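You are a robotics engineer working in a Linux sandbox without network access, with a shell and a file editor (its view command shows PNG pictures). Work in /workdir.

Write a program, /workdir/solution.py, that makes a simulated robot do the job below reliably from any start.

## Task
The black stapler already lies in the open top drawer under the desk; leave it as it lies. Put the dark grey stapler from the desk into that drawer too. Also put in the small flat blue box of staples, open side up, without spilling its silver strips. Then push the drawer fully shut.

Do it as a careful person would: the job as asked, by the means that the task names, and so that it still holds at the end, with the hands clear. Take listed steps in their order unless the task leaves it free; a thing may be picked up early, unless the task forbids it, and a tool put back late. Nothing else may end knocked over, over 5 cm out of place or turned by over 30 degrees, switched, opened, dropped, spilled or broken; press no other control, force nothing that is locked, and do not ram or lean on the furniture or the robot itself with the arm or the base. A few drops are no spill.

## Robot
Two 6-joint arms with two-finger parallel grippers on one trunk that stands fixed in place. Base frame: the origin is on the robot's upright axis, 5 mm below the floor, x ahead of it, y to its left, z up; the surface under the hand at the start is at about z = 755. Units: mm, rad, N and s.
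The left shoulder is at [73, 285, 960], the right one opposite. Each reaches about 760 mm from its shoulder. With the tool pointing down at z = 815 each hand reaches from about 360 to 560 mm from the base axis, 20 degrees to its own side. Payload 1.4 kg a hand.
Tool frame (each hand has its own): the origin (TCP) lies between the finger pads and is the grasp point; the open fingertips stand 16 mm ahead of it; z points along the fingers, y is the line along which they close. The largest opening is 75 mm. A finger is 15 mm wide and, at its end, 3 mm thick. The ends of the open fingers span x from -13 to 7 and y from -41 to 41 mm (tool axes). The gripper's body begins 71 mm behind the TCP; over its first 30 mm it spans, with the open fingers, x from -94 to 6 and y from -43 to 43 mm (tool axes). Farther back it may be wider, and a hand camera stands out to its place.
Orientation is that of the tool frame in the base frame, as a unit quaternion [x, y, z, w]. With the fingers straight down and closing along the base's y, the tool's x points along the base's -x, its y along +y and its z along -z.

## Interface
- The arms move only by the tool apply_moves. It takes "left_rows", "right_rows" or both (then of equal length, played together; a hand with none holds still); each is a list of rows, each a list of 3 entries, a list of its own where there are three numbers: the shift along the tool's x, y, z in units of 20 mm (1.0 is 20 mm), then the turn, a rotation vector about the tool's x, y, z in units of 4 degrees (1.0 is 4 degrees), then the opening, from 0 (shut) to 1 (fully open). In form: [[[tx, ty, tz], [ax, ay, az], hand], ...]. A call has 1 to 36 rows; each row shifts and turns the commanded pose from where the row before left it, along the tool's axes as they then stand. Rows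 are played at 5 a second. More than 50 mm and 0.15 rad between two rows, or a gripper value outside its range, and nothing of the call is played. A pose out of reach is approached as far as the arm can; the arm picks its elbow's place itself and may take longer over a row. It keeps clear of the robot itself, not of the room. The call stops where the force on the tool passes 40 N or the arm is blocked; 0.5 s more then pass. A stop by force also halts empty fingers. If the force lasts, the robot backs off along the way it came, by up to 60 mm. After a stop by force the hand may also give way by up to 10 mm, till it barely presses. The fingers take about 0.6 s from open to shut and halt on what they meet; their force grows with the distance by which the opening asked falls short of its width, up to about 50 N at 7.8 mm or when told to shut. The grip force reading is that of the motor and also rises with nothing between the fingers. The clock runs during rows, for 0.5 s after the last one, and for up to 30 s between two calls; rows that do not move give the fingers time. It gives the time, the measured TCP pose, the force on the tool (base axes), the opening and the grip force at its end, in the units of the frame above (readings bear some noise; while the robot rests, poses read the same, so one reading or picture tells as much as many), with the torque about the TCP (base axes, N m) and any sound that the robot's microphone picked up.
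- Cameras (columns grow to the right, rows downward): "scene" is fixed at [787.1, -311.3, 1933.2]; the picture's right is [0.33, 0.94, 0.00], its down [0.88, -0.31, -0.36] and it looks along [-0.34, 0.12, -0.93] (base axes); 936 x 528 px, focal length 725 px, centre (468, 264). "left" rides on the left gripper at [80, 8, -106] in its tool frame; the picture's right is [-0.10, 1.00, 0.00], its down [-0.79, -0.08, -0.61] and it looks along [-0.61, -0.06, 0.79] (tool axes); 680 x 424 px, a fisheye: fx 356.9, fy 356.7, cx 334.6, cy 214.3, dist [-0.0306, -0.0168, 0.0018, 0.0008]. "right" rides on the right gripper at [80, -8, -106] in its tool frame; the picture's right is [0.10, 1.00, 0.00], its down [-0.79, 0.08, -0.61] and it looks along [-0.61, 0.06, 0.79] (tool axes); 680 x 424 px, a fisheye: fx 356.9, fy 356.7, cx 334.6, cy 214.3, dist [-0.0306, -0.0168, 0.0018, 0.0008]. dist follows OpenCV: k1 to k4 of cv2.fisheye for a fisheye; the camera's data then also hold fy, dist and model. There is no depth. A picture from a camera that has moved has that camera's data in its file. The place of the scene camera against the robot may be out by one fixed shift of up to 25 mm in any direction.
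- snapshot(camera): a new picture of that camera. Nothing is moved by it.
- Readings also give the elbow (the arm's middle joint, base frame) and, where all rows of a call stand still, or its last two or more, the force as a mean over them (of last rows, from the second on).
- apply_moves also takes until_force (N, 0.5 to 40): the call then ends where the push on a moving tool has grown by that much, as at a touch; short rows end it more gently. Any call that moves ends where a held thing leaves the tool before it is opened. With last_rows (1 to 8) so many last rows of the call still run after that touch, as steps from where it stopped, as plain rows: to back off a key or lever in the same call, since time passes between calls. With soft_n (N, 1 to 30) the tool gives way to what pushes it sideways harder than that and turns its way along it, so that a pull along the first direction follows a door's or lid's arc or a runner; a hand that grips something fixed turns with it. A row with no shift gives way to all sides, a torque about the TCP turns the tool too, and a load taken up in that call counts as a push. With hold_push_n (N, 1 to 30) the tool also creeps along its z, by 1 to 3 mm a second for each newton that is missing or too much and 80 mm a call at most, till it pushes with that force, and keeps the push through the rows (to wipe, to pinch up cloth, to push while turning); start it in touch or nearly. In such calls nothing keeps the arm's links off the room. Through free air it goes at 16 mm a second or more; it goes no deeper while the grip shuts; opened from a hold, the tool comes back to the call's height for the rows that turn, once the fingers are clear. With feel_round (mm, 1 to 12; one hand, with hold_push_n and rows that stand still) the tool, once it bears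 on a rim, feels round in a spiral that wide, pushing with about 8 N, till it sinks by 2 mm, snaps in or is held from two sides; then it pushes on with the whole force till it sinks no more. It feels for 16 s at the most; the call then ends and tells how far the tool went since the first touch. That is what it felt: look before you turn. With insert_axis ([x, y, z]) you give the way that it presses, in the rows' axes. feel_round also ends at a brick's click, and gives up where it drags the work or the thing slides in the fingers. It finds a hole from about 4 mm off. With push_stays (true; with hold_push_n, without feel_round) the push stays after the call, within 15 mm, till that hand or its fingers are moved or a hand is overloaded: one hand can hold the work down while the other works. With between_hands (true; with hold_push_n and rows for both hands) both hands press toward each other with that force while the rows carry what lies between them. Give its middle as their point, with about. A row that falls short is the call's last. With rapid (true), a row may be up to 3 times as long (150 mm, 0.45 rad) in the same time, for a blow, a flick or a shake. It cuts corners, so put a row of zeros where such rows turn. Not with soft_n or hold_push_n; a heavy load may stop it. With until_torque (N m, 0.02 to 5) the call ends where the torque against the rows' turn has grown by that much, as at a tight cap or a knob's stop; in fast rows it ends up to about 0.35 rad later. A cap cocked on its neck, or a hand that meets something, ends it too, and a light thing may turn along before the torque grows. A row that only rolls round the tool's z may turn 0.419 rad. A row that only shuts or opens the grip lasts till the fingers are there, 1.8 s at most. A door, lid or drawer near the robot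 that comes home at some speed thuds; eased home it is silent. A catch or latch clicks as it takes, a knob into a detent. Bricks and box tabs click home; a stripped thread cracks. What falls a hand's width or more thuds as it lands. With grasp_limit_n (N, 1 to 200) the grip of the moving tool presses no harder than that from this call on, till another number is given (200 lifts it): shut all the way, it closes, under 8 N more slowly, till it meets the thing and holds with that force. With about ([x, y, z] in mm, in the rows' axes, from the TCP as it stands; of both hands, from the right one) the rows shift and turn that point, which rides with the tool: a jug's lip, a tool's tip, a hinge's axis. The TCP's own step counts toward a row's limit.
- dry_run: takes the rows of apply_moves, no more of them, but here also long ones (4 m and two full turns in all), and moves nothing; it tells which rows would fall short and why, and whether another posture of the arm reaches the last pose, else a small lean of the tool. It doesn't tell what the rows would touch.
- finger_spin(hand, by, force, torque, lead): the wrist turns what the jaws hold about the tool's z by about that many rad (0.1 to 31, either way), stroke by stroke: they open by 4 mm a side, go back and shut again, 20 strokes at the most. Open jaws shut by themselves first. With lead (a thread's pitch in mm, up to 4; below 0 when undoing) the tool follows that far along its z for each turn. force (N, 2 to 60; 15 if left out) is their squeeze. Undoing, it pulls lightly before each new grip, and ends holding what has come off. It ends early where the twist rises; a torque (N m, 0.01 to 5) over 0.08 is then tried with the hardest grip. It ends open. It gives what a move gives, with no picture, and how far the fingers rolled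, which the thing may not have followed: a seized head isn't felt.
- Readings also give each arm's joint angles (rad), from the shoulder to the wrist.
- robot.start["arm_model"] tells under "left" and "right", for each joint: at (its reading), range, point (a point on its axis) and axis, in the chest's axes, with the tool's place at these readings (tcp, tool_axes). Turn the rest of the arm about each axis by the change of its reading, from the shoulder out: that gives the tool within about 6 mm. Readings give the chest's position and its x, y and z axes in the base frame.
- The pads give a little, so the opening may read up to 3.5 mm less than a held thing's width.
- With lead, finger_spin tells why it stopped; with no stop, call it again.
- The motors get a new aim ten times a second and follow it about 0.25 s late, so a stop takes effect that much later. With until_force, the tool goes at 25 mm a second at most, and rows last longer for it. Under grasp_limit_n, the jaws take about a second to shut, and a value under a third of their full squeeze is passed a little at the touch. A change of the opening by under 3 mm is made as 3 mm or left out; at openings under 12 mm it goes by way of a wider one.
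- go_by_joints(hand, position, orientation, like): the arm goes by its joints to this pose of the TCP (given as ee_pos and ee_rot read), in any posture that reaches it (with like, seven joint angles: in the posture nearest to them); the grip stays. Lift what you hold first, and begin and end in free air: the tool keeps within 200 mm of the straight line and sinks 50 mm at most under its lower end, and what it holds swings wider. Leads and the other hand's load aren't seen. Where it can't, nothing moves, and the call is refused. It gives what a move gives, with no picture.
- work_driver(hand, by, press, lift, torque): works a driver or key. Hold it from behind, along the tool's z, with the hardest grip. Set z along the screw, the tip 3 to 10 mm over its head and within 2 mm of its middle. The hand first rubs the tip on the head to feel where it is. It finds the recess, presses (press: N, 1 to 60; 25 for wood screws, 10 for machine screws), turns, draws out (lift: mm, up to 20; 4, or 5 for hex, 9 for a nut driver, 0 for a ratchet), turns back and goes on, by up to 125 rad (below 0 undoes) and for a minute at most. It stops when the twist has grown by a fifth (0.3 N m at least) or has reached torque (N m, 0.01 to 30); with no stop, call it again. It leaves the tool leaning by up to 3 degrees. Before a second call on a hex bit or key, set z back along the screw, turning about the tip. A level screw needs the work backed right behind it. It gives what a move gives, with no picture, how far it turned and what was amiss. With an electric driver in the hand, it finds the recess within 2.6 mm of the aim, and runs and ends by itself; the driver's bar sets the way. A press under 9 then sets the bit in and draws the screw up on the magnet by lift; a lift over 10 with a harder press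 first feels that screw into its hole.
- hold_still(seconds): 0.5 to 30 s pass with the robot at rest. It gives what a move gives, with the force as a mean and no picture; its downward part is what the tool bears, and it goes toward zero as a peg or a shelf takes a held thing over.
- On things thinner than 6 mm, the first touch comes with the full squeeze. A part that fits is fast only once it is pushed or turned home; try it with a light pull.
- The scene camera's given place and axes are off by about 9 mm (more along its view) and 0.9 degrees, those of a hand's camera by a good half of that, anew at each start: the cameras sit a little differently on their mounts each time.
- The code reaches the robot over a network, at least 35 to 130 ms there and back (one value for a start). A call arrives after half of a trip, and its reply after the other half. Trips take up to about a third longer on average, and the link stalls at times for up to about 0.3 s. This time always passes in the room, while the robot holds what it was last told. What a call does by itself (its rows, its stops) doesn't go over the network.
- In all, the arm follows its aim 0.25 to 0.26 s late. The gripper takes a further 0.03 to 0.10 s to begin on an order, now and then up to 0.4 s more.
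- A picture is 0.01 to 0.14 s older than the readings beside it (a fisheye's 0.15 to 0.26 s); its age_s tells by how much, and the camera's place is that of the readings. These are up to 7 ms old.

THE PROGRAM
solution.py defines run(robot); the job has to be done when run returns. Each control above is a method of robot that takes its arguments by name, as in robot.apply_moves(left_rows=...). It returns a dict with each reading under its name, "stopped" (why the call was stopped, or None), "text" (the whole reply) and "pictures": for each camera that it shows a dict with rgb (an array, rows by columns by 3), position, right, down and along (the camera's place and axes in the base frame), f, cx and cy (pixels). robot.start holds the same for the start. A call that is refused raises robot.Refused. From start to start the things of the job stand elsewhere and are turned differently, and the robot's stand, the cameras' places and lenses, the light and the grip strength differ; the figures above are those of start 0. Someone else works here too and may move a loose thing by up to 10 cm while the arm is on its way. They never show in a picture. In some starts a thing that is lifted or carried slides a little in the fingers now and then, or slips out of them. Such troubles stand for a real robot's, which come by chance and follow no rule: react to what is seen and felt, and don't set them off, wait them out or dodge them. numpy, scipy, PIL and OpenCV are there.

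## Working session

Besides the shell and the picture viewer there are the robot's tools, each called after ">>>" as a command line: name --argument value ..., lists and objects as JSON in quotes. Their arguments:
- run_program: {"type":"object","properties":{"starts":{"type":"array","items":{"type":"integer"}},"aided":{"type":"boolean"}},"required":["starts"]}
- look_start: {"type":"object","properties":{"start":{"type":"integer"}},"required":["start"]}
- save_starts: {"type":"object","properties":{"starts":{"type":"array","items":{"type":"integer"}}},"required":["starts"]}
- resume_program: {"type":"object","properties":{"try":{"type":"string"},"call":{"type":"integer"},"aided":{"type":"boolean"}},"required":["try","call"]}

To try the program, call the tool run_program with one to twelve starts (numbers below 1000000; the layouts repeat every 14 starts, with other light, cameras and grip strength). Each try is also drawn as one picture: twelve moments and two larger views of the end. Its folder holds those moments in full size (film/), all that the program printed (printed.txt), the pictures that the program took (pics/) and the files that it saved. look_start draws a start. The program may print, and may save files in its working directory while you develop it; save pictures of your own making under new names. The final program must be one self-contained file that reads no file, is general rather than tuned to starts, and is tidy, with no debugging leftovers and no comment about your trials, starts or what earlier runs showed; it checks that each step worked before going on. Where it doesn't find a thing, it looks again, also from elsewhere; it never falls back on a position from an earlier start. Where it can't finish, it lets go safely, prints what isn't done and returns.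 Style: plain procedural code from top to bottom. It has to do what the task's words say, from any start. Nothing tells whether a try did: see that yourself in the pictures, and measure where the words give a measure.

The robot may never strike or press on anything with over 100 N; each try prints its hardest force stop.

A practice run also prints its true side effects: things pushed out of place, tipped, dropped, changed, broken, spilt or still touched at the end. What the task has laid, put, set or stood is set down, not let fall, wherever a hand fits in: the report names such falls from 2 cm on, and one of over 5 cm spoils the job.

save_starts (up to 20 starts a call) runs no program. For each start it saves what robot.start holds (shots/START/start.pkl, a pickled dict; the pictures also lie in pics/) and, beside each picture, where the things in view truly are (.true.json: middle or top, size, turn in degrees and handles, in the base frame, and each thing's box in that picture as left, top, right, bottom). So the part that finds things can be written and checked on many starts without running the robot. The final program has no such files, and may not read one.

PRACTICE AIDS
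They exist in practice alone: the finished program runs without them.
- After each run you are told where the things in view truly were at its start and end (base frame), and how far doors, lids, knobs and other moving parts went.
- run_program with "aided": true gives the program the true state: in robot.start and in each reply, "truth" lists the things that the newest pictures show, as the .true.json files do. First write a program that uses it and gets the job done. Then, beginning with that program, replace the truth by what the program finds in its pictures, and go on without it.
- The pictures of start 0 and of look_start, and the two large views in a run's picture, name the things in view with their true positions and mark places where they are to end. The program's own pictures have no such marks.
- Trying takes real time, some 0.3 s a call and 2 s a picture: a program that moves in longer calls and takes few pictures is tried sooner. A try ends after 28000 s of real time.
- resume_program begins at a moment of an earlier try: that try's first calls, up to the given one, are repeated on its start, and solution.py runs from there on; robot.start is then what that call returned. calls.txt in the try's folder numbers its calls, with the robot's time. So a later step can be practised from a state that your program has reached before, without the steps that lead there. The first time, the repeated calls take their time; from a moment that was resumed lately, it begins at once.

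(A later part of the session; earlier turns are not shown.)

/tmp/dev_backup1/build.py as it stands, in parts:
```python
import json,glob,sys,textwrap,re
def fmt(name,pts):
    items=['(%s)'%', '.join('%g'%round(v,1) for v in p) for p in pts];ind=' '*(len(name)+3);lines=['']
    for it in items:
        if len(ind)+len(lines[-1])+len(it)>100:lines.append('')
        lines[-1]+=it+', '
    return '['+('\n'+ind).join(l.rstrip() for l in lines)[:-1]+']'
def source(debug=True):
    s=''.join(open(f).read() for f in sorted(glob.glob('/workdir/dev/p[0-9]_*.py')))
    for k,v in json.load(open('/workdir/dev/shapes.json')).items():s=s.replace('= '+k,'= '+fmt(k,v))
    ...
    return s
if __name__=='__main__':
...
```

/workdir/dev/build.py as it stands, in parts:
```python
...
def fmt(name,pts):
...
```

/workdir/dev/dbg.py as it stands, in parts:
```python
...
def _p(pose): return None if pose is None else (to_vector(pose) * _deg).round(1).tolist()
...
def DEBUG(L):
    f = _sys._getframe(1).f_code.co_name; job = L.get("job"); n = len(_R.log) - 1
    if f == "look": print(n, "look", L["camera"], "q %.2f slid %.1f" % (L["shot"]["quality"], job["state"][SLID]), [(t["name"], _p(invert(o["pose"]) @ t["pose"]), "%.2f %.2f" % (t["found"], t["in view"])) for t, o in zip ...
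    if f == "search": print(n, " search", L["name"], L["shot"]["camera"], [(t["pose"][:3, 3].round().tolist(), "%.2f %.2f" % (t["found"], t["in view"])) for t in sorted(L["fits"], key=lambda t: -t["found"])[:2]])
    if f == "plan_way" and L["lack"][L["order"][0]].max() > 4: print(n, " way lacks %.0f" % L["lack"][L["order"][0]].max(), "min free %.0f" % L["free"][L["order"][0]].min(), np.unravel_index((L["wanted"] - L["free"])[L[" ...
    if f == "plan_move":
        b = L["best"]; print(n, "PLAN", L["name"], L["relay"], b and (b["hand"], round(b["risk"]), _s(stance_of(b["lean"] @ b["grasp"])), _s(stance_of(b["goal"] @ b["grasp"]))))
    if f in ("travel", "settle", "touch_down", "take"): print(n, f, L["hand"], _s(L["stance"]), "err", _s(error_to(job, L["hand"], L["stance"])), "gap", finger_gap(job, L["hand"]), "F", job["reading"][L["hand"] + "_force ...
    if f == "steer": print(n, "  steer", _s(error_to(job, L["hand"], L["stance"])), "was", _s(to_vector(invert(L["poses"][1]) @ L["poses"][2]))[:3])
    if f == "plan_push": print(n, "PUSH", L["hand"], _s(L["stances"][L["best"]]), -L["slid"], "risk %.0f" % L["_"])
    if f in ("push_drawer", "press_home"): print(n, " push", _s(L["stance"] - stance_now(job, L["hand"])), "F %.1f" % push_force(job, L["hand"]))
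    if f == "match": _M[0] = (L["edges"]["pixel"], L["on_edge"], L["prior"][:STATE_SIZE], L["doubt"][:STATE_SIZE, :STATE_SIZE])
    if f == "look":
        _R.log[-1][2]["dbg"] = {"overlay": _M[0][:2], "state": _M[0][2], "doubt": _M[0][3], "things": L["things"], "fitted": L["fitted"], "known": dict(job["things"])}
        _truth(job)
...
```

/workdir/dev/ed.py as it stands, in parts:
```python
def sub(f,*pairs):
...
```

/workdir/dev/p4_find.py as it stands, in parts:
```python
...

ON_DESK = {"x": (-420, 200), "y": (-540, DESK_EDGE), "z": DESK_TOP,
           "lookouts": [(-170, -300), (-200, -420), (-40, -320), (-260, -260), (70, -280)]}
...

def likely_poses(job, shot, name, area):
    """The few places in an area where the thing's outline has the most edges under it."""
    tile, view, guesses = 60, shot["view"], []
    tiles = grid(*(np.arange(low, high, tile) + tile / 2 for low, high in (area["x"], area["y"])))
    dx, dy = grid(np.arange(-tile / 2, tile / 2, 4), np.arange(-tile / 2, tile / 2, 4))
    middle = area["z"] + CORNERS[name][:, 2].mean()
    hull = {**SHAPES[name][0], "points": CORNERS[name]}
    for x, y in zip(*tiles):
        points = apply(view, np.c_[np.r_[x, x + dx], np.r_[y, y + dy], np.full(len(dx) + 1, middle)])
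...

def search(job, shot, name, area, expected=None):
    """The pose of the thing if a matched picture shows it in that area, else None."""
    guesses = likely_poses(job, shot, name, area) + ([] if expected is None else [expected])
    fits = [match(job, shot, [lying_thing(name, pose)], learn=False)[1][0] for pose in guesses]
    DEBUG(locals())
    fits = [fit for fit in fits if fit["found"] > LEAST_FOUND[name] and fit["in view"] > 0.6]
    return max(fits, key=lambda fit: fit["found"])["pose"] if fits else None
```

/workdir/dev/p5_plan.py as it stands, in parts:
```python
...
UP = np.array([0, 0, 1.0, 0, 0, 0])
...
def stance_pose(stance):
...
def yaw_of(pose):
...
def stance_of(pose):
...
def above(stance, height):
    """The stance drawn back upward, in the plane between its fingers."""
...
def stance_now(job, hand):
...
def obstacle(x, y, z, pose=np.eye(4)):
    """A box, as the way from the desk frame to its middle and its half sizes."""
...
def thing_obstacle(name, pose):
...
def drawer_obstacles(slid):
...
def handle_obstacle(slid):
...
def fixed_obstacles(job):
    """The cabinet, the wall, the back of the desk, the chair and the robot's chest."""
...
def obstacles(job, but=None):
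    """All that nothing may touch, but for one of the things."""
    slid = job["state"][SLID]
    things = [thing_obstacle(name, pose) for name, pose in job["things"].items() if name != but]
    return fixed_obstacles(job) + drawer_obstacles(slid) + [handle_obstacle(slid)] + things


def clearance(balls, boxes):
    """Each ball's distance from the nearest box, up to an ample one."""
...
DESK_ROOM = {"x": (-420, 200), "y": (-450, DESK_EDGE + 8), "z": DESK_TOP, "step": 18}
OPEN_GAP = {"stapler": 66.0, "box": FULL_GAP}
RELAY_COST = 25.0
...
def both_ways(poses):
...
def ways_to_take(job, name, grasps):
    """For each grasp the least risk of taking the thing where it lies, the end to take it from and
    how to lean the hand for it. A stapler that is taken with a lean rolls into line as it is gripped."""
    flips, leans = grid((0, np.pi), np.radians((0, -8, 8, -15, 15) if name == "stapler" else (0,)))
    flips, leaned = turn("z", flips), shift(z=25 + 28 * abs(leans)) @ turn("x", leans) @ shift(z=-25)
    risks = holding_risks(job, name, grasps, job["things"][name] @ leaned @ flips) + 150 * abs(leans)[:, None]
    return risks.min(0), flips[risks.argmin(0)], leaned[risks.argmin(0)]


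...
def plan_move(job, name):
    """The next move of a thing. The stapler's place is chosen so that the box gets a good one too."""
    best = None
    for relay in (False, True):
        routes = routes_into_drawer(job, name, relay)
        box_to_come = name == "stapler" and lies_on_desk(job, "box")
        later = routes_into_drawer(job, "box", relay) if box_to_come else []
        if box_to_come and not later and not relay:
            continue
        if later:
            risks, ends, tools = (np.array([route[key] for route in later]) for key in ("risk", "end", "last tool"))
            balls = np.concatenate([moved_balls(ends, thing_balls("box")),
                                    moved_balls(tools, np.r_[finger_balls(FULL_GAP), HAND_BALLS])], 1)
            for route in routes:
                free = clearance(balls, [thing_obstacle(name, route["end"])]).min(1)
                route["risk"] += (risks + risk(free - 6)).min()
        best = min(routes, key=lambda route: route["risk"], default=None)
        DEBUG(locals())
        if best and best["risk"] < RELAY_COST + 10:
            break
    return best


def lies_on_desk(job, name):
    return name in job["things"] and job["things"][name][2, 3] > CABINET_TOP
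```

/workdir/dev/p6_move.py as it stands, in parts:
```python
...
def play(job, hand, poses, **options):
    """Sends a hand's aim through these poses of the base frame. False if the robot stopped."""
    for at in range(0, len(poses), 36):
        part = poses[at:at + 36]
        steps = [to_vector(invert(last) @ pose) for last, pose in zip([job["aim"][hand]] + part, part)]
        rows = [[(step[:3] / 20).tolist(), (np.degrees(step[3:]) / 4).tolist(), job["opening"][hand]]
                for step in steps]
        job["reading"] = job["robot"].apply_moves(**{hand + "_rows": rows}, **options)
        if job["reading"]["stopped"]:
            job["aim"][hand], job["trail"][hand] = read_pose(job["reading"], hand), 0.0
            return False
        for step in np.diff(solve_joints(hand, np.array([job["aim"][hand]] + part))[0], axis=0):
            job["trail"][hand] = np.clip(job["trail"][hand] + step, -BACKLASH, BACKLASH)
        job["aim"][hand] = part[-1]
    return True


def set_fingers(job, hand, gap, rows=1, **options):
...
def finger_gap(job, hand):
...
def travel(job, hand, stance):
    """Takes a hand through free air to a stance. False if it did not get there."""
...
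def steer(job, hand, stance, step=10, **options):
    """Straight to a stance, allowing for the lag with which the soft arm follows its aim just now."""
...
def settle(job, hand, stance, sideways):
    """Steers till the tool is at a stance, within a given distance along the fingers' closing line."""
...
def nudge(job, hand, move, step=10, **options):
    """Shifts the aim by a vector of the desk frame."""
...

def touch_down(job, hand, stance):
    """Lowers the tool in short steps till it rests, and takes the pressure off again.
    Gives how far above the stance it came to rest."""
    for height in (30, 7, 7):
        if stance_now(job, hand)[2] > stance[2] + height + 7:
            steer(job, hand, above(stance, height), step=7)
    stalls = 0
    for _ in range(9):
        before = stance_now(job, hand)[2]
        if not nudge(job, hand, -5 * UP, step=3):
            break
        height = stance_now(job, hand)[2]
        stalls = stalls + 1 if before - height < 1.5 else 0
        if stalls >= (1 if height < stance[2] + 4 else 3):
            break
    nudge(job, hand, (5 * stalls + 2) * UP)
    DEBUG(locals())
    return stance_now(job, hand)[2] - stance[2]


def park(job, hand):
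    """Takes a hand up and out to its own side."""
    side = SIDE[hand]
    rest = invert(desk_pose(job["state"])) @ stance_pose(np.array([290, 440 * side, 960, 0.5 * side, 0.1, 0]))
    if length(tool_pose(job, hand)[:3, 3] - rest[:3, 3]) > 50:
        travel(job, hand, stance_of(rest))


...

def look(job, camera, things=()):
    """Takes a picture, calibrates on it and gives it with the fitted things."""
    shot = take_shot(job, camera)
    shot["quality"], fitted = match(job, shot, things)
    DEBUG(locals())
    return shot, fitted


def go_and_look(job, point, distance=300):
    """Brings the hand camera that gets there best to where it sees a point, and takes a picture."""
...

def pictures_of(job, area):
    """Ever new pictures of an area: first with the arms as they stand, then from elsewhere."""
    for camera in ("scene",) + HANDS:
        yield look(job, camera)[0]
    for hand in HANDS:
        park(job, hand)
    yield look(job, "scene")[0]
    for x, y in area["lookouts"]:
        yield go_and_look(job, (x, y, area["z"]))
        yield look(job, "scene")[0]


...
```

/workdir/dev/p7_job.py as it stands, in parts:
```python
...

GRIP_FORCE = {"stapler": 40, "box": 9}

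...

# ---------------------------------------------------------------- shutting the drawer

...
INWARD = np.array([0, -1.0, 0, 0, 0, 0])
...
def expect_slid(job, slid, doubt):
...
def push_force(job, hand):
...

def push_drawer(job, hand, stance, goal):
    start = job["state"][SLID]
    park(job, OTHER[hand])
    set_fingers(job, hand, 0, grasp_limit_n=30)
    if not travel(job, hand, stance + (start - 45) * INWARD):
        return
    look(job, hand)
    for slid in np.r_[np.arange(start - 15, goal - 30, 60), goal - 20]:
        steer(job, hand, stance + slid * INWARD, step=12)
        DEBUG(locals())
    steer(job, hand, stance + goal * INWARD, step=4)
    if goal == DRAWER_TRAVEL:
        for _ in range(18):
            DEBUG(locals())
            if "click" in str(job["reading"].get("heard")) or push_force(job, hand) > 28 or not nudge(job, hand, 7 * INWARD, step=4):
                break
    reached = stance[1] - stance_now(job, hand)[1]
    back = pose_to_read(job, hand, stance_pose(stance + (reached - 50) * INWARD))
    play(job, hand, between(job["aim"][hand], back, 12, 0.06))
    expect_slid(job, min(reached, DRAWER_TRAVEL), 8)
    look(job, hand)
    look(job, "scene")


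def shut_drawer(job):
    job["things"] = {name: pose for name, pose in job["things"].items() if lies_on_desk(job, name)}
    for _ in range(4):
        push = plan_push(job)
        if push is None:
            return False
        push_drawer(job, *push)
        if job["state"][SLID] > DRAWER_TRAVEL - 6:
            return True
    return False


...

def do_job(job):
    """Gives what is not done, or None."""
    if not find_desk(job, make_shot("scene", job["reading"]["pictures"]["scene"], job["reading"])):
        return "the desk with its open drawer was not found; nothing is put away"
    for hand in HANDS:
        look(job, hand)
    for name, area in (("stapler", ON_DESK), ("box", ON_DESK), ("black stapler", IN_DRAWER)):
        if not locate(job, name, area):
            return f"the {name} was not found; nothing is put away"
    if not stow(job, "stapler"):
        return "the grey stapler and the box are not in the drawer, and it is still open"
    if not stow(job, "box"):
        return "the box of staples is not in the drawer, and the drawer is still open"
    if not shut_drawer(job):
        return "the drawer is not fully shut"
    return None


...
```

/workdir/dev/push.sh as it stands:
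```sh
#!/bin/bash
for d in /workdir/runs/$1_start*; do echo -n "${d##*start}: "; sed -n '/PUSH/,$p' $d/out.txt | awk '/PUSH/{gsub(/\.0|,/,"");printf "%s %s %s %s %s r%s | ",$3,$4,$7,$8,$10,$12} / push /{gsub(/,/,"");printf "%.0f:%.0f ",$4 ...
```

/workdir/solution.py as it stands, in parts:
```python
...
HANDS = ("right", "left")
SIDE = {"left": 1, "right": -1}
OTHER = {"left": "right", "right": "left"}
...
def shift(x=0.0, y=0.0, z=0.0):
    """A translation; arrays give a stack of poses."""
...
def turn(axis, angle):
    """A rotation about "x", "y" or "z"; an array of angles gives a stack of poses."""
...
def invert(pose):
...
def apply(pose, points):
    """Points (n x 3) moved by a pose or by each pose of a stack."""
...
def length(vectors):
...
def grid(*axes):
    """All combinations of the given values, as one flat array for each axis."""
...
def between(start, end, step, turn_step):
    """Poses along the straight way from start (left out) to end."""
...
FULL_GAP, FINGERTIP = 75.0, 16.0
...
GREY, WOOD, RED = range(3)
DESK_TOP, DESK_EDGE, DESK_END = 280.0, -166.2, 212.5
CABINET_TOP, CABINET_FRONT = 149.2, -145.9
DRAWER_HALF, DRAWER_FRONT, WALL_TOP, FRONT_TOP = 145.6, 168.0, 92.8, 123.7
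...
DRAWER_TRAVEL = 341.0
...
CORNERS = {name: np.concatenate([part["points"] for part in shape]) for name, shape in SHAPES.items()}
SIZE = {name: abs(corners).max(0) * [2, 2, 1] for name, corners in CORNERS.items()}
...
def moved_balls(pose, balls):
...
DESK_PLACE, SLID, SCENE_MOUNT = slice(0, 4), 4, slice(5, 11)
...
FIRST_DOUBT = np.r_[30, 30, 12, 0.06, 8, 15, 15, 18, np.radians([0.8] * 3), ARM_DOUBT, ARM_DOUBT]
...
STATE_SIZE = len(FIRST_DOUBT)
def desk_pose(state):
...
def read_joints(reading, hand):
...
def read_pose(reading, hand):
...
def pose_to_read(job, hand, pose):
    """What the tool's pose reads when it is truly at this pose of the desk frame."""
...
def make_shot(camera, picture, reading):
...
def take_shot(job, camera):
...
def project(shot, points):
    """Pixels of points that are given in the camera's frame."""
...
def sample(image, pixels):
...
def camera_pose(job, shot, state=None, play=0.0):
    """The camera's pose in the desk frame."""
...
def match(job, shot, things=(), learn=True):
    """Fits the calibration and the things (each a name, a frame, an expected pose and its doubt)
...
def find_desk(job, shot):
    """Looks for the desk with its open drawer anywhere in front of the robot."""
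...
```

```bash
cd /workdir/dev && python3 - <<'E'
from ed import sub
sub('p4_find.py',('ON_DESK = ','def likely_poses'),'''# In the dim drawer less of an outline shows, so the share that has to be found has some leeway there.
ON_DESK = {"x": (-420, 200), "y": (-540, DESK_EDGE), "z": DESK_TOP, "leeway": 0.0}
IN_DRAWER = {"x": (-130, 130), "y": (-150, 150), "z": 0.0, "leeway": 0.15}
FORMS = {"stapler": ("stapler", "stapler on its left side", "stapler on its right side"), "box": ("box",)}
LEAST_FOUND = {**dict.fromkeys(FORMS["stapler"], 0.7), "stapler": 0.76, "box": 0.85, "black stapler": 0.63}
LYING_DOUBT = np.array([8, 8, 0.3, 0.003, 0.003, 0.12])
HELD_DOUBT = np.array([6, 1, 5, 0.05, 0.12, 0.02])


def lying_thing(name, pose):
    return {"name": name, "frame": "desk", "pose": pose, "doubt": LYING_DOUBT}


def area_of(pose):
    return ON_DESK if pose[2, 3] > CABINET_TOP else IN_DRAWER


''',
('def search',None),'''def best_fit(job, shot, guesses):
    """The best of these guesses at a thing, fitted to the picture; None if none is good enough."""
    fits = [match(job, shot, [guess], learn=False)[1][0] for guess in guesses]
    DEBUG(locals())
    return max((fit for fit in fits if is_credible(job, fit)), key=lambda fit: fit["found"], default=None)


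def is_credible(job, fit):
    """Whether enough of a fitted thing shows, and it does not lie in another thing."""
    name, pose = fit["name"], fit["pose"]
    if fit["frame"] == "tool":
        return fit["found"] > 0.6
    spine = np.array([(share * SIZE[name][0], 0, 5, 3) for share in (-0.3, 0, 0.3)])
    others = [thing_obstacle(other, place) for other, place in job["things"].items() if other != name]
    return (fit["found"] > LEAST_FOUND[name] - area_of(pose)["leeway"] and fit["in view"] > 0.55
            and clearance(moved_balls(pose, spine), others).min() > 0)


def search(job, shot, name, areas, expected=None):
    """The pose of a thing if a matched picture shows it where it is expected or in these areas."""
    fit = None if expected is None else best_fit(job, shot, [lying_thing(name, expected)])
    if fit is None or fit["found"] < 0.85 - area_of(expected)["leeway"]:
        guesses = [lying_thing(name, pose) for area in areas for pose in likely_poses(job, shot, name, area)]
        fit = best_fit(job, shot, guesses + ([fit] if fit else []))
    return fit and fit["pose"]


def silver_share(shot, pose):
    """The share of the box's inside that is bright with strips of staples."""
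    points = np.transpose(grid(np.arange(-40, 41), np.arange(-30, 31), (10,)))
    red = sample(shot["channels"][RED], project(shot, apply(shot["view"] @ pose, points)))
    dark, bright = np.percentile(red, (20, 90))
    return np.mean(red > max(0.6 * dark + 0.4 * bright, 1.3 * dark + 10))
''')
sub('p5_plan.py','return fixed_obstacles(job) + drawer_obstacles(slid) + [handle_obstacle(slid)] + things','return fixed_obstacles(job) + drawer_obstacles(slid) + [handle_obstacle(slid)] + things + job["felt"]',
'OPEN_GAP = {"stapler": 66.0, "box": FULL_GAP}','OPEN_GAP = {name: min(size[1] + 24, FULL_GAP) for name, size in SIZE.items()}',
'if name == "stapler" else (0,)))','if name != "box" else (0,)))',
'box_to_come = name == "stapler" and','box_to_come = name != "box" and',
'return name in job["things"] and job["things"][name][2, 3] > CABINET_TOP','return name in job["things"] and area_of(job["things"][name]) is ON_DESK')
sub('p6_move.py','''        job["reading"] = job["robot"].apply_moves(**{hand + "_rows": rows}, **options)
''','''        try:
            job["reading"] = job["robot"].apply_moves(**{hand + "_rows": rows}, **options)
        except job["robot"].Refused as reason:
            print(f"A move was refused: {reason}")
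            return False
''',
('def touch_down','def park'),'''def touch_down(job, hand, stance, free):
    """Lowers the tool toward a stance, below the free height in short steps, till it rests, and
    takes the pressure off again. Gives how far above the stance it came to rest."""
    for height in (free + 23, free, free):
        if stance_now(job, hand)[2] > stance[2] + height + 7:
            steer(job, hand, above(stance, height), step=7)
    height, pressed = stance_now(job, hand)[2] - stance[2], 0.0
    unloaded = job["reading"][hand + "_force"][2]
    for _ in range(int(free / 4) + 8):
        if not nudge(job, hand, -5 * UP, step=3):
            break
        last, height = height, stance_now(job, hand)[2] - stance[2]
        pressed = pressed + 5 - (last - height) if last - height < 3.2 else 0.0
        expected = height < 4 or job["reading"][hand + "_force"][2] > unloaded + 6
        if pressed > (3.5 if expected else 11):
            break
    nudge(job, hand, (pressed + 3) * UP)
    DEBUG(locals())
    return height


''',
('def pictures_of',None),'''def pictures_of(job, areas):
    """Ever new pictures of the areas: first with the arms as they stand, then from elsewhere."""
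    for camera in ("scene",) + HANDS:
        yield look(job, camera)[0]
    for hand in HANDS:
        park(job, hand)
    yield look(job, "scene")[0]
    for point in LOOKOUTS:
        if area_of(shift(*point)) in areas:
            yield go_and_look(job, point)
    yield look(job, "scene")[0]


def note(job, name, pose):
    """Notes where a thing lies, or that this is not known."""
    job["things"].pop(name, None)
    if pose is not None:
        job["things"][name] = shift(*pose[:2, 3], area_of(pose)["z"]) @ turn("z", yaw_of(pose))


def spot(job, shot, name, areas):
    """Looks for a thing in one picture and notes what is seen of it. Gives its pose, or None."""
    pose = search(job, shot, name, areas, job["things"].get(name))
    if pose is not None:
        note(job, name, pose)
        if name == "box":
            job["silver"] = silver_share(shot, pose)
    DEBUG(locals())
    return pose


def locate(job, names, areas):
    """Looks for a thing, which may lie in any of the named forms, till it is found."""
    return any(spot(job, shot, name, areas) is not None for shot in pictures_of(job, areas) for name in names)
''',
'''def look(job, camera''','''LOOKOUTS = [(-170, -300, DESK_TOP), (-20, 0, 0), (-200, -420, DESK_TOP), (-50, -70, 0), (-40, -320, DESK_TOP),
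            (-50, 80, 0), (-260, -260, DESK_TOP), (70, -280, DESK_TOP)]


def look(job, camera''')
sub('p7_job.py',('GRIP_FORCE','# ---------------------------------------------------------------- shutting'),'''GRIP_FORCE = {**dict.fromkeys(FORMS["stapler"], 40), "box": 9}


def is_between_fingers(job, hand, name):
    least = 35 if name in FORMS["stapler"] else SIZE[name][1] - 7
    return least < finger_gap(job, hand) < SIZE[name][1] + 4


def has_moved(pose, before):
    """Whether a thing, whose ends may have been taken for each other, lies elsewhere."""
    return length(pose[:2, 3] - before[:2, 3]) > 12 or abs(pose[:3, 0] @ before[:3, 1]) > 0.12


def see_close(job, hand, name):
    """Gives a picture of a thing under the hand, and its pose as measured from the tool or None."""
    expected = job["things"][name]
    shot, _ = look(job, hand, [lying_thing(name, expected)])
    pose = spot(job, shot, name, [area_of(expected)])
    if pose is None:
        note(job, name, None)
        return shot, None
    return shot, camera_pose(job, shot) @ shot["view"] @ pose


def approach(job, name, move):
    """Brings the open fingers close over a thing, looking at it on the way down. Gives the stance
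    for the grip, or None if the things do not lie as they did when the move was planned."""
    hand, planned = move["hand"], dict(job["things"])
    grasp = move["lean"] @ move["grasp"]
    stance = stance_of(planned[name] @ grasp)
    park(job, OTHER[hand])
    job["opening"][hand] = OPEN_GAP[name] / FULL_GAP
    if not travel(job, hand, above(stance, SIZE[name][2] + 55)):
        return None
    for height in (30, 12, 8):
        shot, pose = see_close(job, hand, name)
        if height == 30 and name != "box" and lies_on_desk(job, "box"):
            spot(job, shot, "box", [ON_DESK])
        if pose is None or any(has_moved(now, planned[other]) for other, now in job["things"].items()):
            steer(job, hand, above(stance, SIZE["stapler"][2] + 70))
            return None
        pose = max(both_ways(pose), key=lambda way: way[:3, 0] @ planned[name][:3, 0])
        stance = stance_of(pose @ grasp)
        settle(job, hand, above(stance, SIZE[name][2] + height), (OPEN_GAP[name] - SIZE[name][1]) / 6)
    return stance


def take(job, name, move):
    """Grips a thing with the fingertips down at the desk, and lifts it. False if it isn't held."""
    hand, stance = move["hand"], approach(job, name, move)
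    if stance is None:
        return False
    if touch_down(job, hand, stance, 7) < 8:
        set_fingers(job, hand, 0, rows=3, grasp_limit_n=GRIP_FORCE[name])
        job["held"] = {"name": name, "hand": hand, "frame": "tool", "pose": invert(move["grasp"]),
                       "doubt": HELD_DOUBT}
    DEBUG(locals())
    note(job, name, None)
    if not job["held"]:
        steer(job, hand, above(stance, SIZE["stapler"][2] + 70))
    elif still_held(job):
        from_chest = np.r_[invert(desk_pose(job["state"]))[:3, 0], 0, 0, 0]
        nudge(job, hand, above(stance, 35) - stance + 5 * from_chest + 12 * UP, step=8)
    return still_held(job)


def let_go(job):
    """Opens the fingers and draws the hand up and clear."""
    name, hand = job["held"]["name"], job["held"]["hand"]
    stance, job["held"] = stance_now(job, hand), None
    set_fingers(job, hand, OPEN_GAP[name], rows=2)
    steer(job, hand, above(stance, 20), step=6)
    steer(job, hand, above(stance, 95), step=15)


def still_held(job):
    """Whether the thing is between the fingers. If not, the hand draws back."""
    held = job["held"]
    if held and not is_between_fingers(job, held["hand"], held["name"]):
        print(f"The {held['name']} is not between the fingers; looking for it.")
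        let_go(job)
    return job["held"] is not None


def see_hold(job, grasp):
    """Looks how the held thing sits in the fingers. Gives how much lower it hangs than it was
    gripped, or None if the picture does not tell."""
    held = job["held"]
    name, shot = held["name"], take_shot(job, held["hand"])
    fit = match(job, shot, [held])[1][0]
    if fit["found"] < 0.75:
        slides = np.arange(0, SIZE[name][2] - 5, SIZE[name][2] / 3)
        fit = best_fit(job, shot, [{**held, "pose": invert(grasp) @ shift(z=-slide)} for slide in slides])
    DEBUG(locals())
    if fit is None:
        return None
    held["pose"] = fit["pose"]
    return max(0.0, -apply(grasp @ fit["pose"], CORNERS[name])[:, 2].min())


def bring_down(job, goal, grasp):
    """Carries the held thing to a pose and lowers it. True if it rests there, still held."""
    name, hand = job["held"]["name"], job["held"]["hand"]
    stance, tallest = stance_of(goal @ grasp), SIZE["stapler"][2]
    heights = (WALL_TOP + 40, tallest + 12) if area_of(goal) is IN_DRAWER else (45,)
    sag = max(0.0, -apply(grasp @ job["held"]["pose"], CORNERS[name])[:, 2].min())
    arrived = travel(job, hand, stance + (heights[0] + sag) * UP)
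    for height in heights:
        if arrived:
            settle(job, hand, stance + (height + (sag or 0)) * UP, 8)
        if not still_held(job) or not arrived:
            return False
        sag = see_hold(job, grasp)
    sure = sag is not None and not job["missing"]
    height = touch_down(job, hand, stance + (sag or 0) * UP, 9 if sure else tallest)
    if not still_held(job):
        return False
    if height > 15 + (SIZE[name][2] if sag is None else (see_hold(job, grasp) or sag) - sag):
        x, y, _ = SIZE[name] / 2
        job["felt"].append(obstacle((-x, x), (-y, y), (0, height), goal))
        steer(job, hand, stance + (heights[0] + height) * UP)
        return False
    return True


def move_thing(job, name, move):
    """Makes a planned move. A thing that slides as it is lifted, or can't be set down at the
    goal, goes back to where it lay."""
    origin = job["things"][name]
    if not take(job, name, move):
        return
    firm = (see_hold(job, move["grasp"]) or 0) < 0.45 * SIZE[name][2]
    for goal in (move["goal"] if firm else origin, origin, origin):
        if still_held(job) and bring_down(job, goal, move["grasp"]):
            let_go(job)
            note(job, name, goal)
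            see_close(job, move["hand"], name)
    if still_held(job):
        touch_down(job, move["hand"], stance_now(job, move["hand"]) - 300 * UP, 300)
        let_go(job)


def stow(job, thing):
    """Brings a thing into the drawer. True once it has been seen lying there."""
    for _ in range(12):
        if job["things"].keys().isdisjoint(FORMS[thing]) and not locate(job, FORMS[thing], [ON_DESK, IN_DRAWER]):
            job["missing"] = True
            return False
        name, = job["things"].keys() & FORMS[thing]
        if not lies_on_desk(job, name):
            return True
        move = plan_move(job, name)
        if move is None:
            return False
        move_thing(job, name, move)
    return False


''',
('def do_job',None),'''def find_furniture(job):
    """Finds the desk in the scene camera's picture, if need be with the hands moved out of the way."""
    shot = make_shot("scene", job["reading"]["pictures"]["scene"], job["reading"])
    for _ in range(2):
        if find_desk(job, shot):
            return True
        for hand in HANDS:
            aside = shift(0, 80 * SIDE[hand], 30) @ job["aim"][hand]
            play(job, hand, between(job["aim"][hand], aside, 20, 0.1))
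        shot = take_shot(job, "scene")
    return find_desk(job, shot)


def do_job(job):
    """Gives a list of what is not done."""
    if not find_furniture(job):
        return ["the desk with its open drawer was not found, so nothing is put away"]
    for hand in HANDS:
        look(job, hand)
    for name, area in (("box", ON_DESK), ("black stapler", IN_DRAWER)):
        if not locate(job, [name], [area]):
            job["missing"] = True
    locate(job, ["stapler"], [ON_DESK])
    undone = []
    if not stow(job, "stapler"):
        undone.append("the grey stapler was not seen in the drawer")
    if not stow(job, "box"):
        undone.append("the box of staples was not seen in the drawer")
    elif job["silver"] < 0.28:
        undone.append("not all strips of staples show in the box")
    if any(lies_on_desk(job, name) for name in job["things"]):
        undone.append("the drawer is left open")
    elif not shut_drawer(job):
        undone.append("the drawer is not fully shut")
    return undone


def run(robot):
    start = robot.start
    job = {"robot": robot, "reading": start,
           "state": np.zeros(STATE_SIZE), "doubt": np.diag(FIRST_DOUBT**2),
           "first joints": {hand: read_joints(start, hand) for hand in HANDS},
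           "aim": {hand: read_pose(start, hand) for hand in HANDS},
           "trail": dict.fromkeys(HANDS, 0.0), "opening": dict.fromkeys(HANDS, 1.0),
           "things": {}, "held": None, "felt": [], "missing": False, "silver": 0.0}
    undone = do_job(job)
    if job["state"].any():
        for hand in HANDS:
            park(job, hand)
    print(f"Not done: {'; '.join(undone)}." if undone else "Done: both things are in the drawer and it is shut.")
''',
('def push_drawer','def shut_drawer'),'''def press_home(job, hand):
    """Presses on till the catch clicks or the drawer stands a firm push."""
    for _ in range(20):
        DEBUG(locals())
        if "click" in str(job["reading"].get("heard")) or push_force(job, hand) > 32:
            return
        if not nudge(job, hand, 7 * INWARD, step=4):
            return


def push_drawer(job, hand, stance, goal):
    """Pushes the drawer in at its handle with the shut fingers, backs off and looks how far it went."""
    start = job["state"][SLID]
    park(job, OTHER[hand])
    job["opening"][hand] = 0.0
    if not travel(job, hand, stance + (start - 45) * INWARD):
        return
    look(job, hand)
    for slid in np.r_[np.arange(start - 15, goal - 30, 60), goal - 20]:
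        if not steer(job, hand, stance + slid * INWARD, step=12) or push_force(job, hand) > 32:
            break
        DEBUG(locals())
    else:
        steer(job, hand, stance + goal * INWARD, step=4)
        if goal == DRAWER_TRAVEL:
            press_home(job, hand)
    reached = stance[1] - stance_now(job, hand)[1]
    back = pose_to_read(job, hand, stance_pose(stance + (reached - 50) * INWARD))
    play(job, hand, between(job["aim"][hand], back, 12, 0.06))
    expect_slid(job, np.clip(reached, start, DRAWER_TRAVEL), 8)
    look(job, hand)
    look(job, "scene")


''',
'''    job["things"] = {name: pose for name, pose in job["things"].items() if lies_on_desk(job, name)}
''','''    """Pushes the drawer in, if need be with one hand after the other. True once it is seen shut."""
    job["things"], job["felt"] = {}, []
''')
sub('dbg.py',('    if f == "search"','    if f == "plan_way"'),'''    if f == "best_fit" and L["fits"]: print(n, " search", L["fits"][0]["name"], L["shot"]["camera"], [(t["pose"][:3, 3].round().tolist(), "%.2f %.2f" % (t["found"], t["in view"])) for t in sorted(L["fits"], key=lambda t: -t["found"])[:2]])
    if f == "spot": print(n, " spot", L["name"], _p(L["pose"]), "silver %.2f" % job["silver"] if L["name"] == "box" else "")
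    if f == "see_hold":
        print(n, "HOLD", L["name"], L["fit"] and (_p(L["grasp"] @ L["fit"]["pose"]), "%.2f" % L["fit"]["found"]))
        L = {"things": [dict(L["held"])], "fitted": [L["fit"]] if L["fit"] else []}
''','    if f == "look":\n        _R','    if f in ("look", "see_hold"):\n        _R')
E
python3 build.py dev; python3 -m pyflakes ../solution.py 2>&1 | head
```

```text
python3.13: No module named pyflakes
```

```bash
cd /workdir/dev && wc -l p*.py dbg.py build.py && cat p1_base.py p2*.py
```

```text
  141 p1_base.py
   93 p2_shapes.py
  398 p3_vision.py
   86 p4_find.py
  275 p5_plan.py
  184 p6_move.py
  300 p7_job.py
   33 dbg.py
   16 build.py
 1526 total
"""Put the grey stapler and the box of staples into the open top drawer, then shut the drawer.

Lengths are in mm, angles in rad, poses are 4 x 4 matrices. The desk frame has its origin in the
middle of the open drawer's floor, y along the way the drawer opens and z up.

Every picture is matched against the outlines of the furniture, the things and the fingers. That
tells where they are, and it also calibrates the cameras and the arms against the desk.
"""
import itertools

import cv2
import numpy as np
from scipy.linalg import block_diag
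from scipy.ndimage import map_coordinates
from scipy.spatial import ConvexHull
from scipy.spatial.transform import Rotation

HANDS = ("right", "left")
SIDE = {"left": 1, "right": -1}
OTHER = {"left": "right", "right": "left"}


# ---------------------------------------------------------------- poses

def shift(x=0.0, y=0.0, z=0.0):
    """A translation; arrays give a stack of poses."""
    xyz = np.stack(np.broadcast_arrays(x, y, z), -1)
    pose = np.tile(np.eye(4), xyz.shape[:-1] + (1, 1))
    pose[..., :3, 3] = xyz
    return pose


def turn(axis, angle):
    """A rotation about "x", "y" or "z"; an array of angles gives a stack of poses."""
    i, j = {"x": (1, 2), "y": (2, 0), "z": (0, 1)}[axis]
    pose = np.tile(np.eye(4), np.shape(angle) + (1, 1))
    pose[..., i, i] = pose[..., j, j] = np.cos(angle)
    pose[..., j, i] = np.sin(angle)
    pose[..., i, j] = -np.sin(angle)
    return pose


def make_pose(position, rotation):
    pose = shift(*position)
    pose[:3, :3] = rotation.as_matrix()
    return pose


def from_vector(vector):
    return make_pose(vector[:3], Rotation.from_rotvec(vector[3:]))


def to_vector(pose):
    return np.r_[pose[:3, 3], Rotation.from_matrix(pose[:3, :3]).as_rotvec()]


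def invert(pose):
    return np.linalg.inv(pose)


def apply(pose, points):
    """Points (n x 3) moved by a pose or by each pose of a stack."""
    return points @ np.swapaxes(pose[..., :3, :3], -1, -2) + pose[..., None, :3, 3]


def length(vectors):
    return np.linalg.norm(vectors, axis=-1)


def unit(vectors):
    return vectors / np.maximum(length(vectors), 1e-9)[..., None]


def wrap(angle):
    return (angle + np.pi) % (2 * np.pi) - np.pi


def grid(*axes):
    """All combinations of the given values, as one flat array for each axis."""
    return [values.ravel() for values in np.meshgrid(*axes, indexing="ij")]


def between(start, end, step, turn_step):
    """Poses along the straight way from start (left out) to end."""
    way = to_vector(invert(start) @ end)
    count = max(1, int(np.ceil(max(length(way[:3]) / step, length(way[3:]) / turn_step))))
    return [start @ from_vector(way * k / count) for k in range(1, count + 1)]


# ---------------------------------------------------------------- the arms

ARM_BASE = np.array([60.0, 300.0, 960.0])
SHOULDER_OUT, UPPER_ARM, FOREARM, FOREARM_RISE, WRIST = 20.0, 264.0, 245.0, 60.0, 74.0
TOOL_LENGTH, TOOL_OFFSET = 166.3, 44.0
JOINT_LOW = np.array([-2.58, -1.53, 0.04, -1.535, 0.04, -2.059])
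JOINT_HIGH = np.array([3.01, 2.059, 3.05, 1.535, 3.10, 2.059])
FULL_GAP, FINGERTIP = 75.0, 16.0


def arm_frames(hand, joints):
    """Poses of the shoulder, the elbow, the two wrist joints and the tool in the base frame."""
    q, side = np.moveaxis(joints, -1, 0), SIDE[hand]
    root = shift(*(ARM_BASE * [1, side, 1])) @ turn("z", -side * q[0])
    shoulder = root @ shift(SHOULDER_OUT) @ turn("y", q[1])
    elbow = shoulder @ shift(z=UPPER_ARM) @ turn("y", q[2] - np.pi / 2)
    wrist = elbow @ shift(FOREARM, 0, FOREARM_RISE) @ turn("y", q[3])
    flange = wrist @ shift(WRIST) @ turn("z", side * (q[4] - np.pi / 2)) @ turn("x", -side * q[5])
    tool = flange @ shift(TOOL_LENGTH, 0, -TOOL_OFFSET) @ turn("y", np.pi / 2)
    return shoulder, elbow, wrist, flange, tool


def solve_joints(hand, tool, errors=0.0):
    """Joint angles for tool poses in the base frame, and the reach to spare (below 0: none).
    The errors of the joints' readings shift their ranges."""
    side = SIDE[hand]
    across, along = tool[..., :3, 0], tool[..., :3, 2]
    centre = tool[..., :3, 3] - TOOL_LENGTH * along - TOOL_OFFSET * across - ARM_BASE * [1, side, 1]
    heading = np.arctan2(centre[..., 1], centre[..., 0])
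    local = turn("z", -heading) @ tool
    pitch = np.arctan2(-local[..., 2, 2], local[..., 0, 2])
    swing = np.arcsin(np.clip(local[..., 1, 2], -1, 1))
    rest = turn("z", -swing) @ turn("y", -pitch) @ local
    roll = np.arctan2(rest[..., 2, 1], rest[..., 1, 1])
    out = length(centre[..., :2]) - SHOULDER_OUT - WRIST * np.cos(pitch)
    up = centre[..., 2] + WRIST * np.sin(pitch)
    span, fore = np.hypot(out, up), np.hypot(FOREARM, FOREARM_RISE)
    bend = np.arccos(np.clip((span**2 - UPPER_ARM**2 - fore**2) / (2 * UPPER_ARM * fore), -1, 1))
    lift = np.arctan2(out, up) - np.arctan2(fore * np.sin(bend), UPPER_ARM + fore * np.cos(bend))
    elbow = bend + np.arctan2(FOREARM_RISE, FOREARM)
    joints = np.stack([-side * heading, lift, elbow, wrap(pitch - lift - elbow + np.pi / 2),
                       np.pi / 2 + side * swing, -side * roll], -1)
    free = np.minimum(joints - errors - JOINT_LOW, JOINT_HIGH + errors - joints).min(-1)
    return joints, np.minimum(UPPER_ARM + fore - span, 150 * free)


def joint_loads(frames):
    """Rough gravity torques on the three pitch joints, to which their sag is proportional."""
    points = np.array([frame[:2, 3] for frame in frames])
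    out = length(points - points[0])
    weights = np.array([0, 13, 8, 9, 5]) / 1000
    return np.array([weights[k + 1:] @ (out[k + 1:] - out[k]) for k in range(3)])


# ---------------------------------------------------------------- shapes

def solid(points, look=None, group=None):
    """A convex body. Its look is the picture channel in which its outline shows and whether it is
    brighter (1) or darker (-1) than what is behind it. Bodies of one group merge in a picture."""
    points = np.array(points, float)
    faces = np.unique(ConvexHull(points).equations.round(5), axis=0)
    return {"points": points, "faces": faces, "look": look, "group": group}


def block(x, y, z):
    return list(itertools.product(x, y, z))


def mirrored(points):
    return np.r_[points, np.array(points) * [1, -1, 1]]


GREY, WOOD, RED, EITHER_WAY = range(4)
DESK_TOP, DESK_EDGE, DESK_END = 280.0, -166.2, 212.5
CABINET_TOP, CABINET_FRONT = 149.2, -145.9
DRAWER_HALF, DRAWER_FRONT, WALL_TOP, FRONT_TOP = 145.6, 168.0, 92.8, 123.7
HANDLE_FRONT, HANDLE_TOP, HANDLE_BOTTOM = 228.0, 92.4, 82.0
DRAWER_TRAVEL = 341.0

DESK = [solid(block((-550, DESK_END), (-480, DESK_EDGE), (DESK_TOP - 0.2, DESK_TOP)), (GREY, 1), "top"),
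        solid(block((-900, DESK_END), (-800, DESK_EDGE), (DESK_TOP - 0.2, DESK_TOP)), None, "top"),
        solid(block((-900, DESK_END - 3), (-800, DESK_EDGE - 3), (210, DESK_TOP - 4))),
        solid(block((-198.2, 204.5), (-240, CABINET_FRONT), (131.2, CABINET_TOP)), (WOOD, 1), "wood"),
        solid(block((-198, 203), (-162, CABINET_FRONT), (-400, -28)), None, "wood")]
DRAWER = [solid(block((-198.1, 203), (179.7, 195), (-25.2, FRONT_TOP)), (WOOD, 1), "wood"),
          solid(block((-85.1, 76.7), (216.6, 228.6), (HANDLE_BOTTOM, HANDLE_TOP)), (GREY, 1)),
          solid(block((147.5, 159.8), (-200, 179), (WALL_TOP - 0.2, WALL_TOP)), (GREY, 1)),
          solid(block((-157.9, -DRAWER_HALF), (-200, 179), (WALL_TOP - 0.2, WALL_TOP)), (GREY, 1)),
          solid(block((150, 157), (-200, 176), (-15, WALL_TOP - 4))),
          solid(block((-155, -148), (-200, 176), (-15, WALL_TOP - 4))),
          solid(block((-165, 167), (-200, 176), (-20, -5)))]

FINGER_TIP = FINGER_TIP_
FINGER_ROOT = FINGER_ROOT_
FINGERS = {side: [solid(np.array(FINGER_TIP) * [1, side, 1], (GREY, -1), "hand"),
                  solid(np.array(FINGER_ROOT) * [1, side, 1], (GREY, -1), "hand"),
                  solid(np.array(block((-70, 4), (0, 33), (-75, -52))) * [1, side, 1], None, "hand")]
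           for side in (1, -1)}
PALM = [solid(block((-94, 8), (-60, 60), (-110, -66)), None, "hand")]

# The things have their origin in the middle of their underside and x along their length.
STAPLER_BASE = STAPLER_BASE_
STAPLER_LEVER = STAPLER_LEVER_
STAPLER_FORMS = {"stapler": np.eye(4), "black stapler": np.diag([0.86, 0.8, 0.92, 1]),
                 "stapler on its left side": shift(0, -29, 21) @ turn("x", -np.pi / 2),
                 "stapler on its right side": shift(0, 29, 21) @ turn("x", np.pi / 2)}
SHAPES = {name: [solid(apply(form, mirrored(STAPLER_LEVER)), (EITHER_WAY, -1), name),
                 solid(apply(form, mirrored(STAPLER_BASE)), (RED, -1), name)]
          for name, form in STAPLER_FORMS.items()}
SHAPES["box"] = [solid(block((-42, 42), (-32.7, 32.7), (0, 14)), (WOOD, -1), "box")]
LABEL = solid([(28.3 + 10.4 * np.cos(angle), 4.7 * np.sin(angle), z)
               for angle in np.arange(12) * np.pi / 6 for z in (57.2, 57.4)], (GREY, 1))
SHAPES["stapler"].append(LABEL)
CORNERS = {name: np.concatenate([part["points"] for part in shape]) for name, shape in SHAPES.items()}
SIZE = {name: abs(corners).max(0) * [2, 2, 1] for name, corners in CORNERS.items()}

# Balls (x, y, z, radius) that cover the arm, in the frames that arm_frames gives.
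UPPER_ARM_BALLS = np.array([(0, 0, z, 45) for z in range(0, 265, 44)], float)
FOREARM_BALLS = np.array([(x, 0, 60, 42) for x in range(20, 246, 45)], float)
WRIST_BALLS = np.array([(0, 0, 0, 45), (40, 0, 45, 40), (74, 0, 65, 42), (74, 0, 0, 38)], float)
HAND_BALLS = np.array([(-44, 0, -125, 40), (89, -7, -118, 20), (89, 7, -118, 20)]
                      + [(x, 0, -122, 13) for x in (10, 35, 60)]
                      + [(x, y, -88, 19) for x in (-78, -44, -10) for y in (-28, 28)], float)
FINGER_BALLS = np.array([(0, 1, 9, 7), (-5, 1, -5, 11), (-4, 4, -24, 12), (-24, 4, -24, 12),
                         (-5, 7, -43, 14), (-42, 6, -44, 13), (-6, 10, -62, 15),
                         (-40, 10, -62, 15), (-76, 10, -64, 15)], float)
MAST_BALLS = np.array([(-50, 0, z, 35) for z in range(880, 1700, 40)], float)
CHEST = np.array([(-78, -433, 800), (166, 433, 861)], float)


def moved_balls(pose, balls):
    centres = apply(pose, balls[:, :3])
    return np.concatenate([centres, np.broadcast_to(balls[:, 3:], centres.shape[:-1] + (1,))], -1)


def finger_balls(gap):
    one = FINGER_BALLS + [0, gap / 2, 0, 0]
    return np.r_[one, one * [1, -1, 1, 1]]


def arm_balls(frames):
    """Balls over an arm and its hand, without the fingers."""
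    shoulder, elbow, wrist, _, tool = frames
    return np.concatenate([moved_balls(shoulder, UPPER_ARM_BALLS), moved_balls(elbow, FOREARM_BALLS),
                           moved_balls(wrist, WRIST_BALLS), moved_balls(tool, HAND_BALLS)], -2)
```

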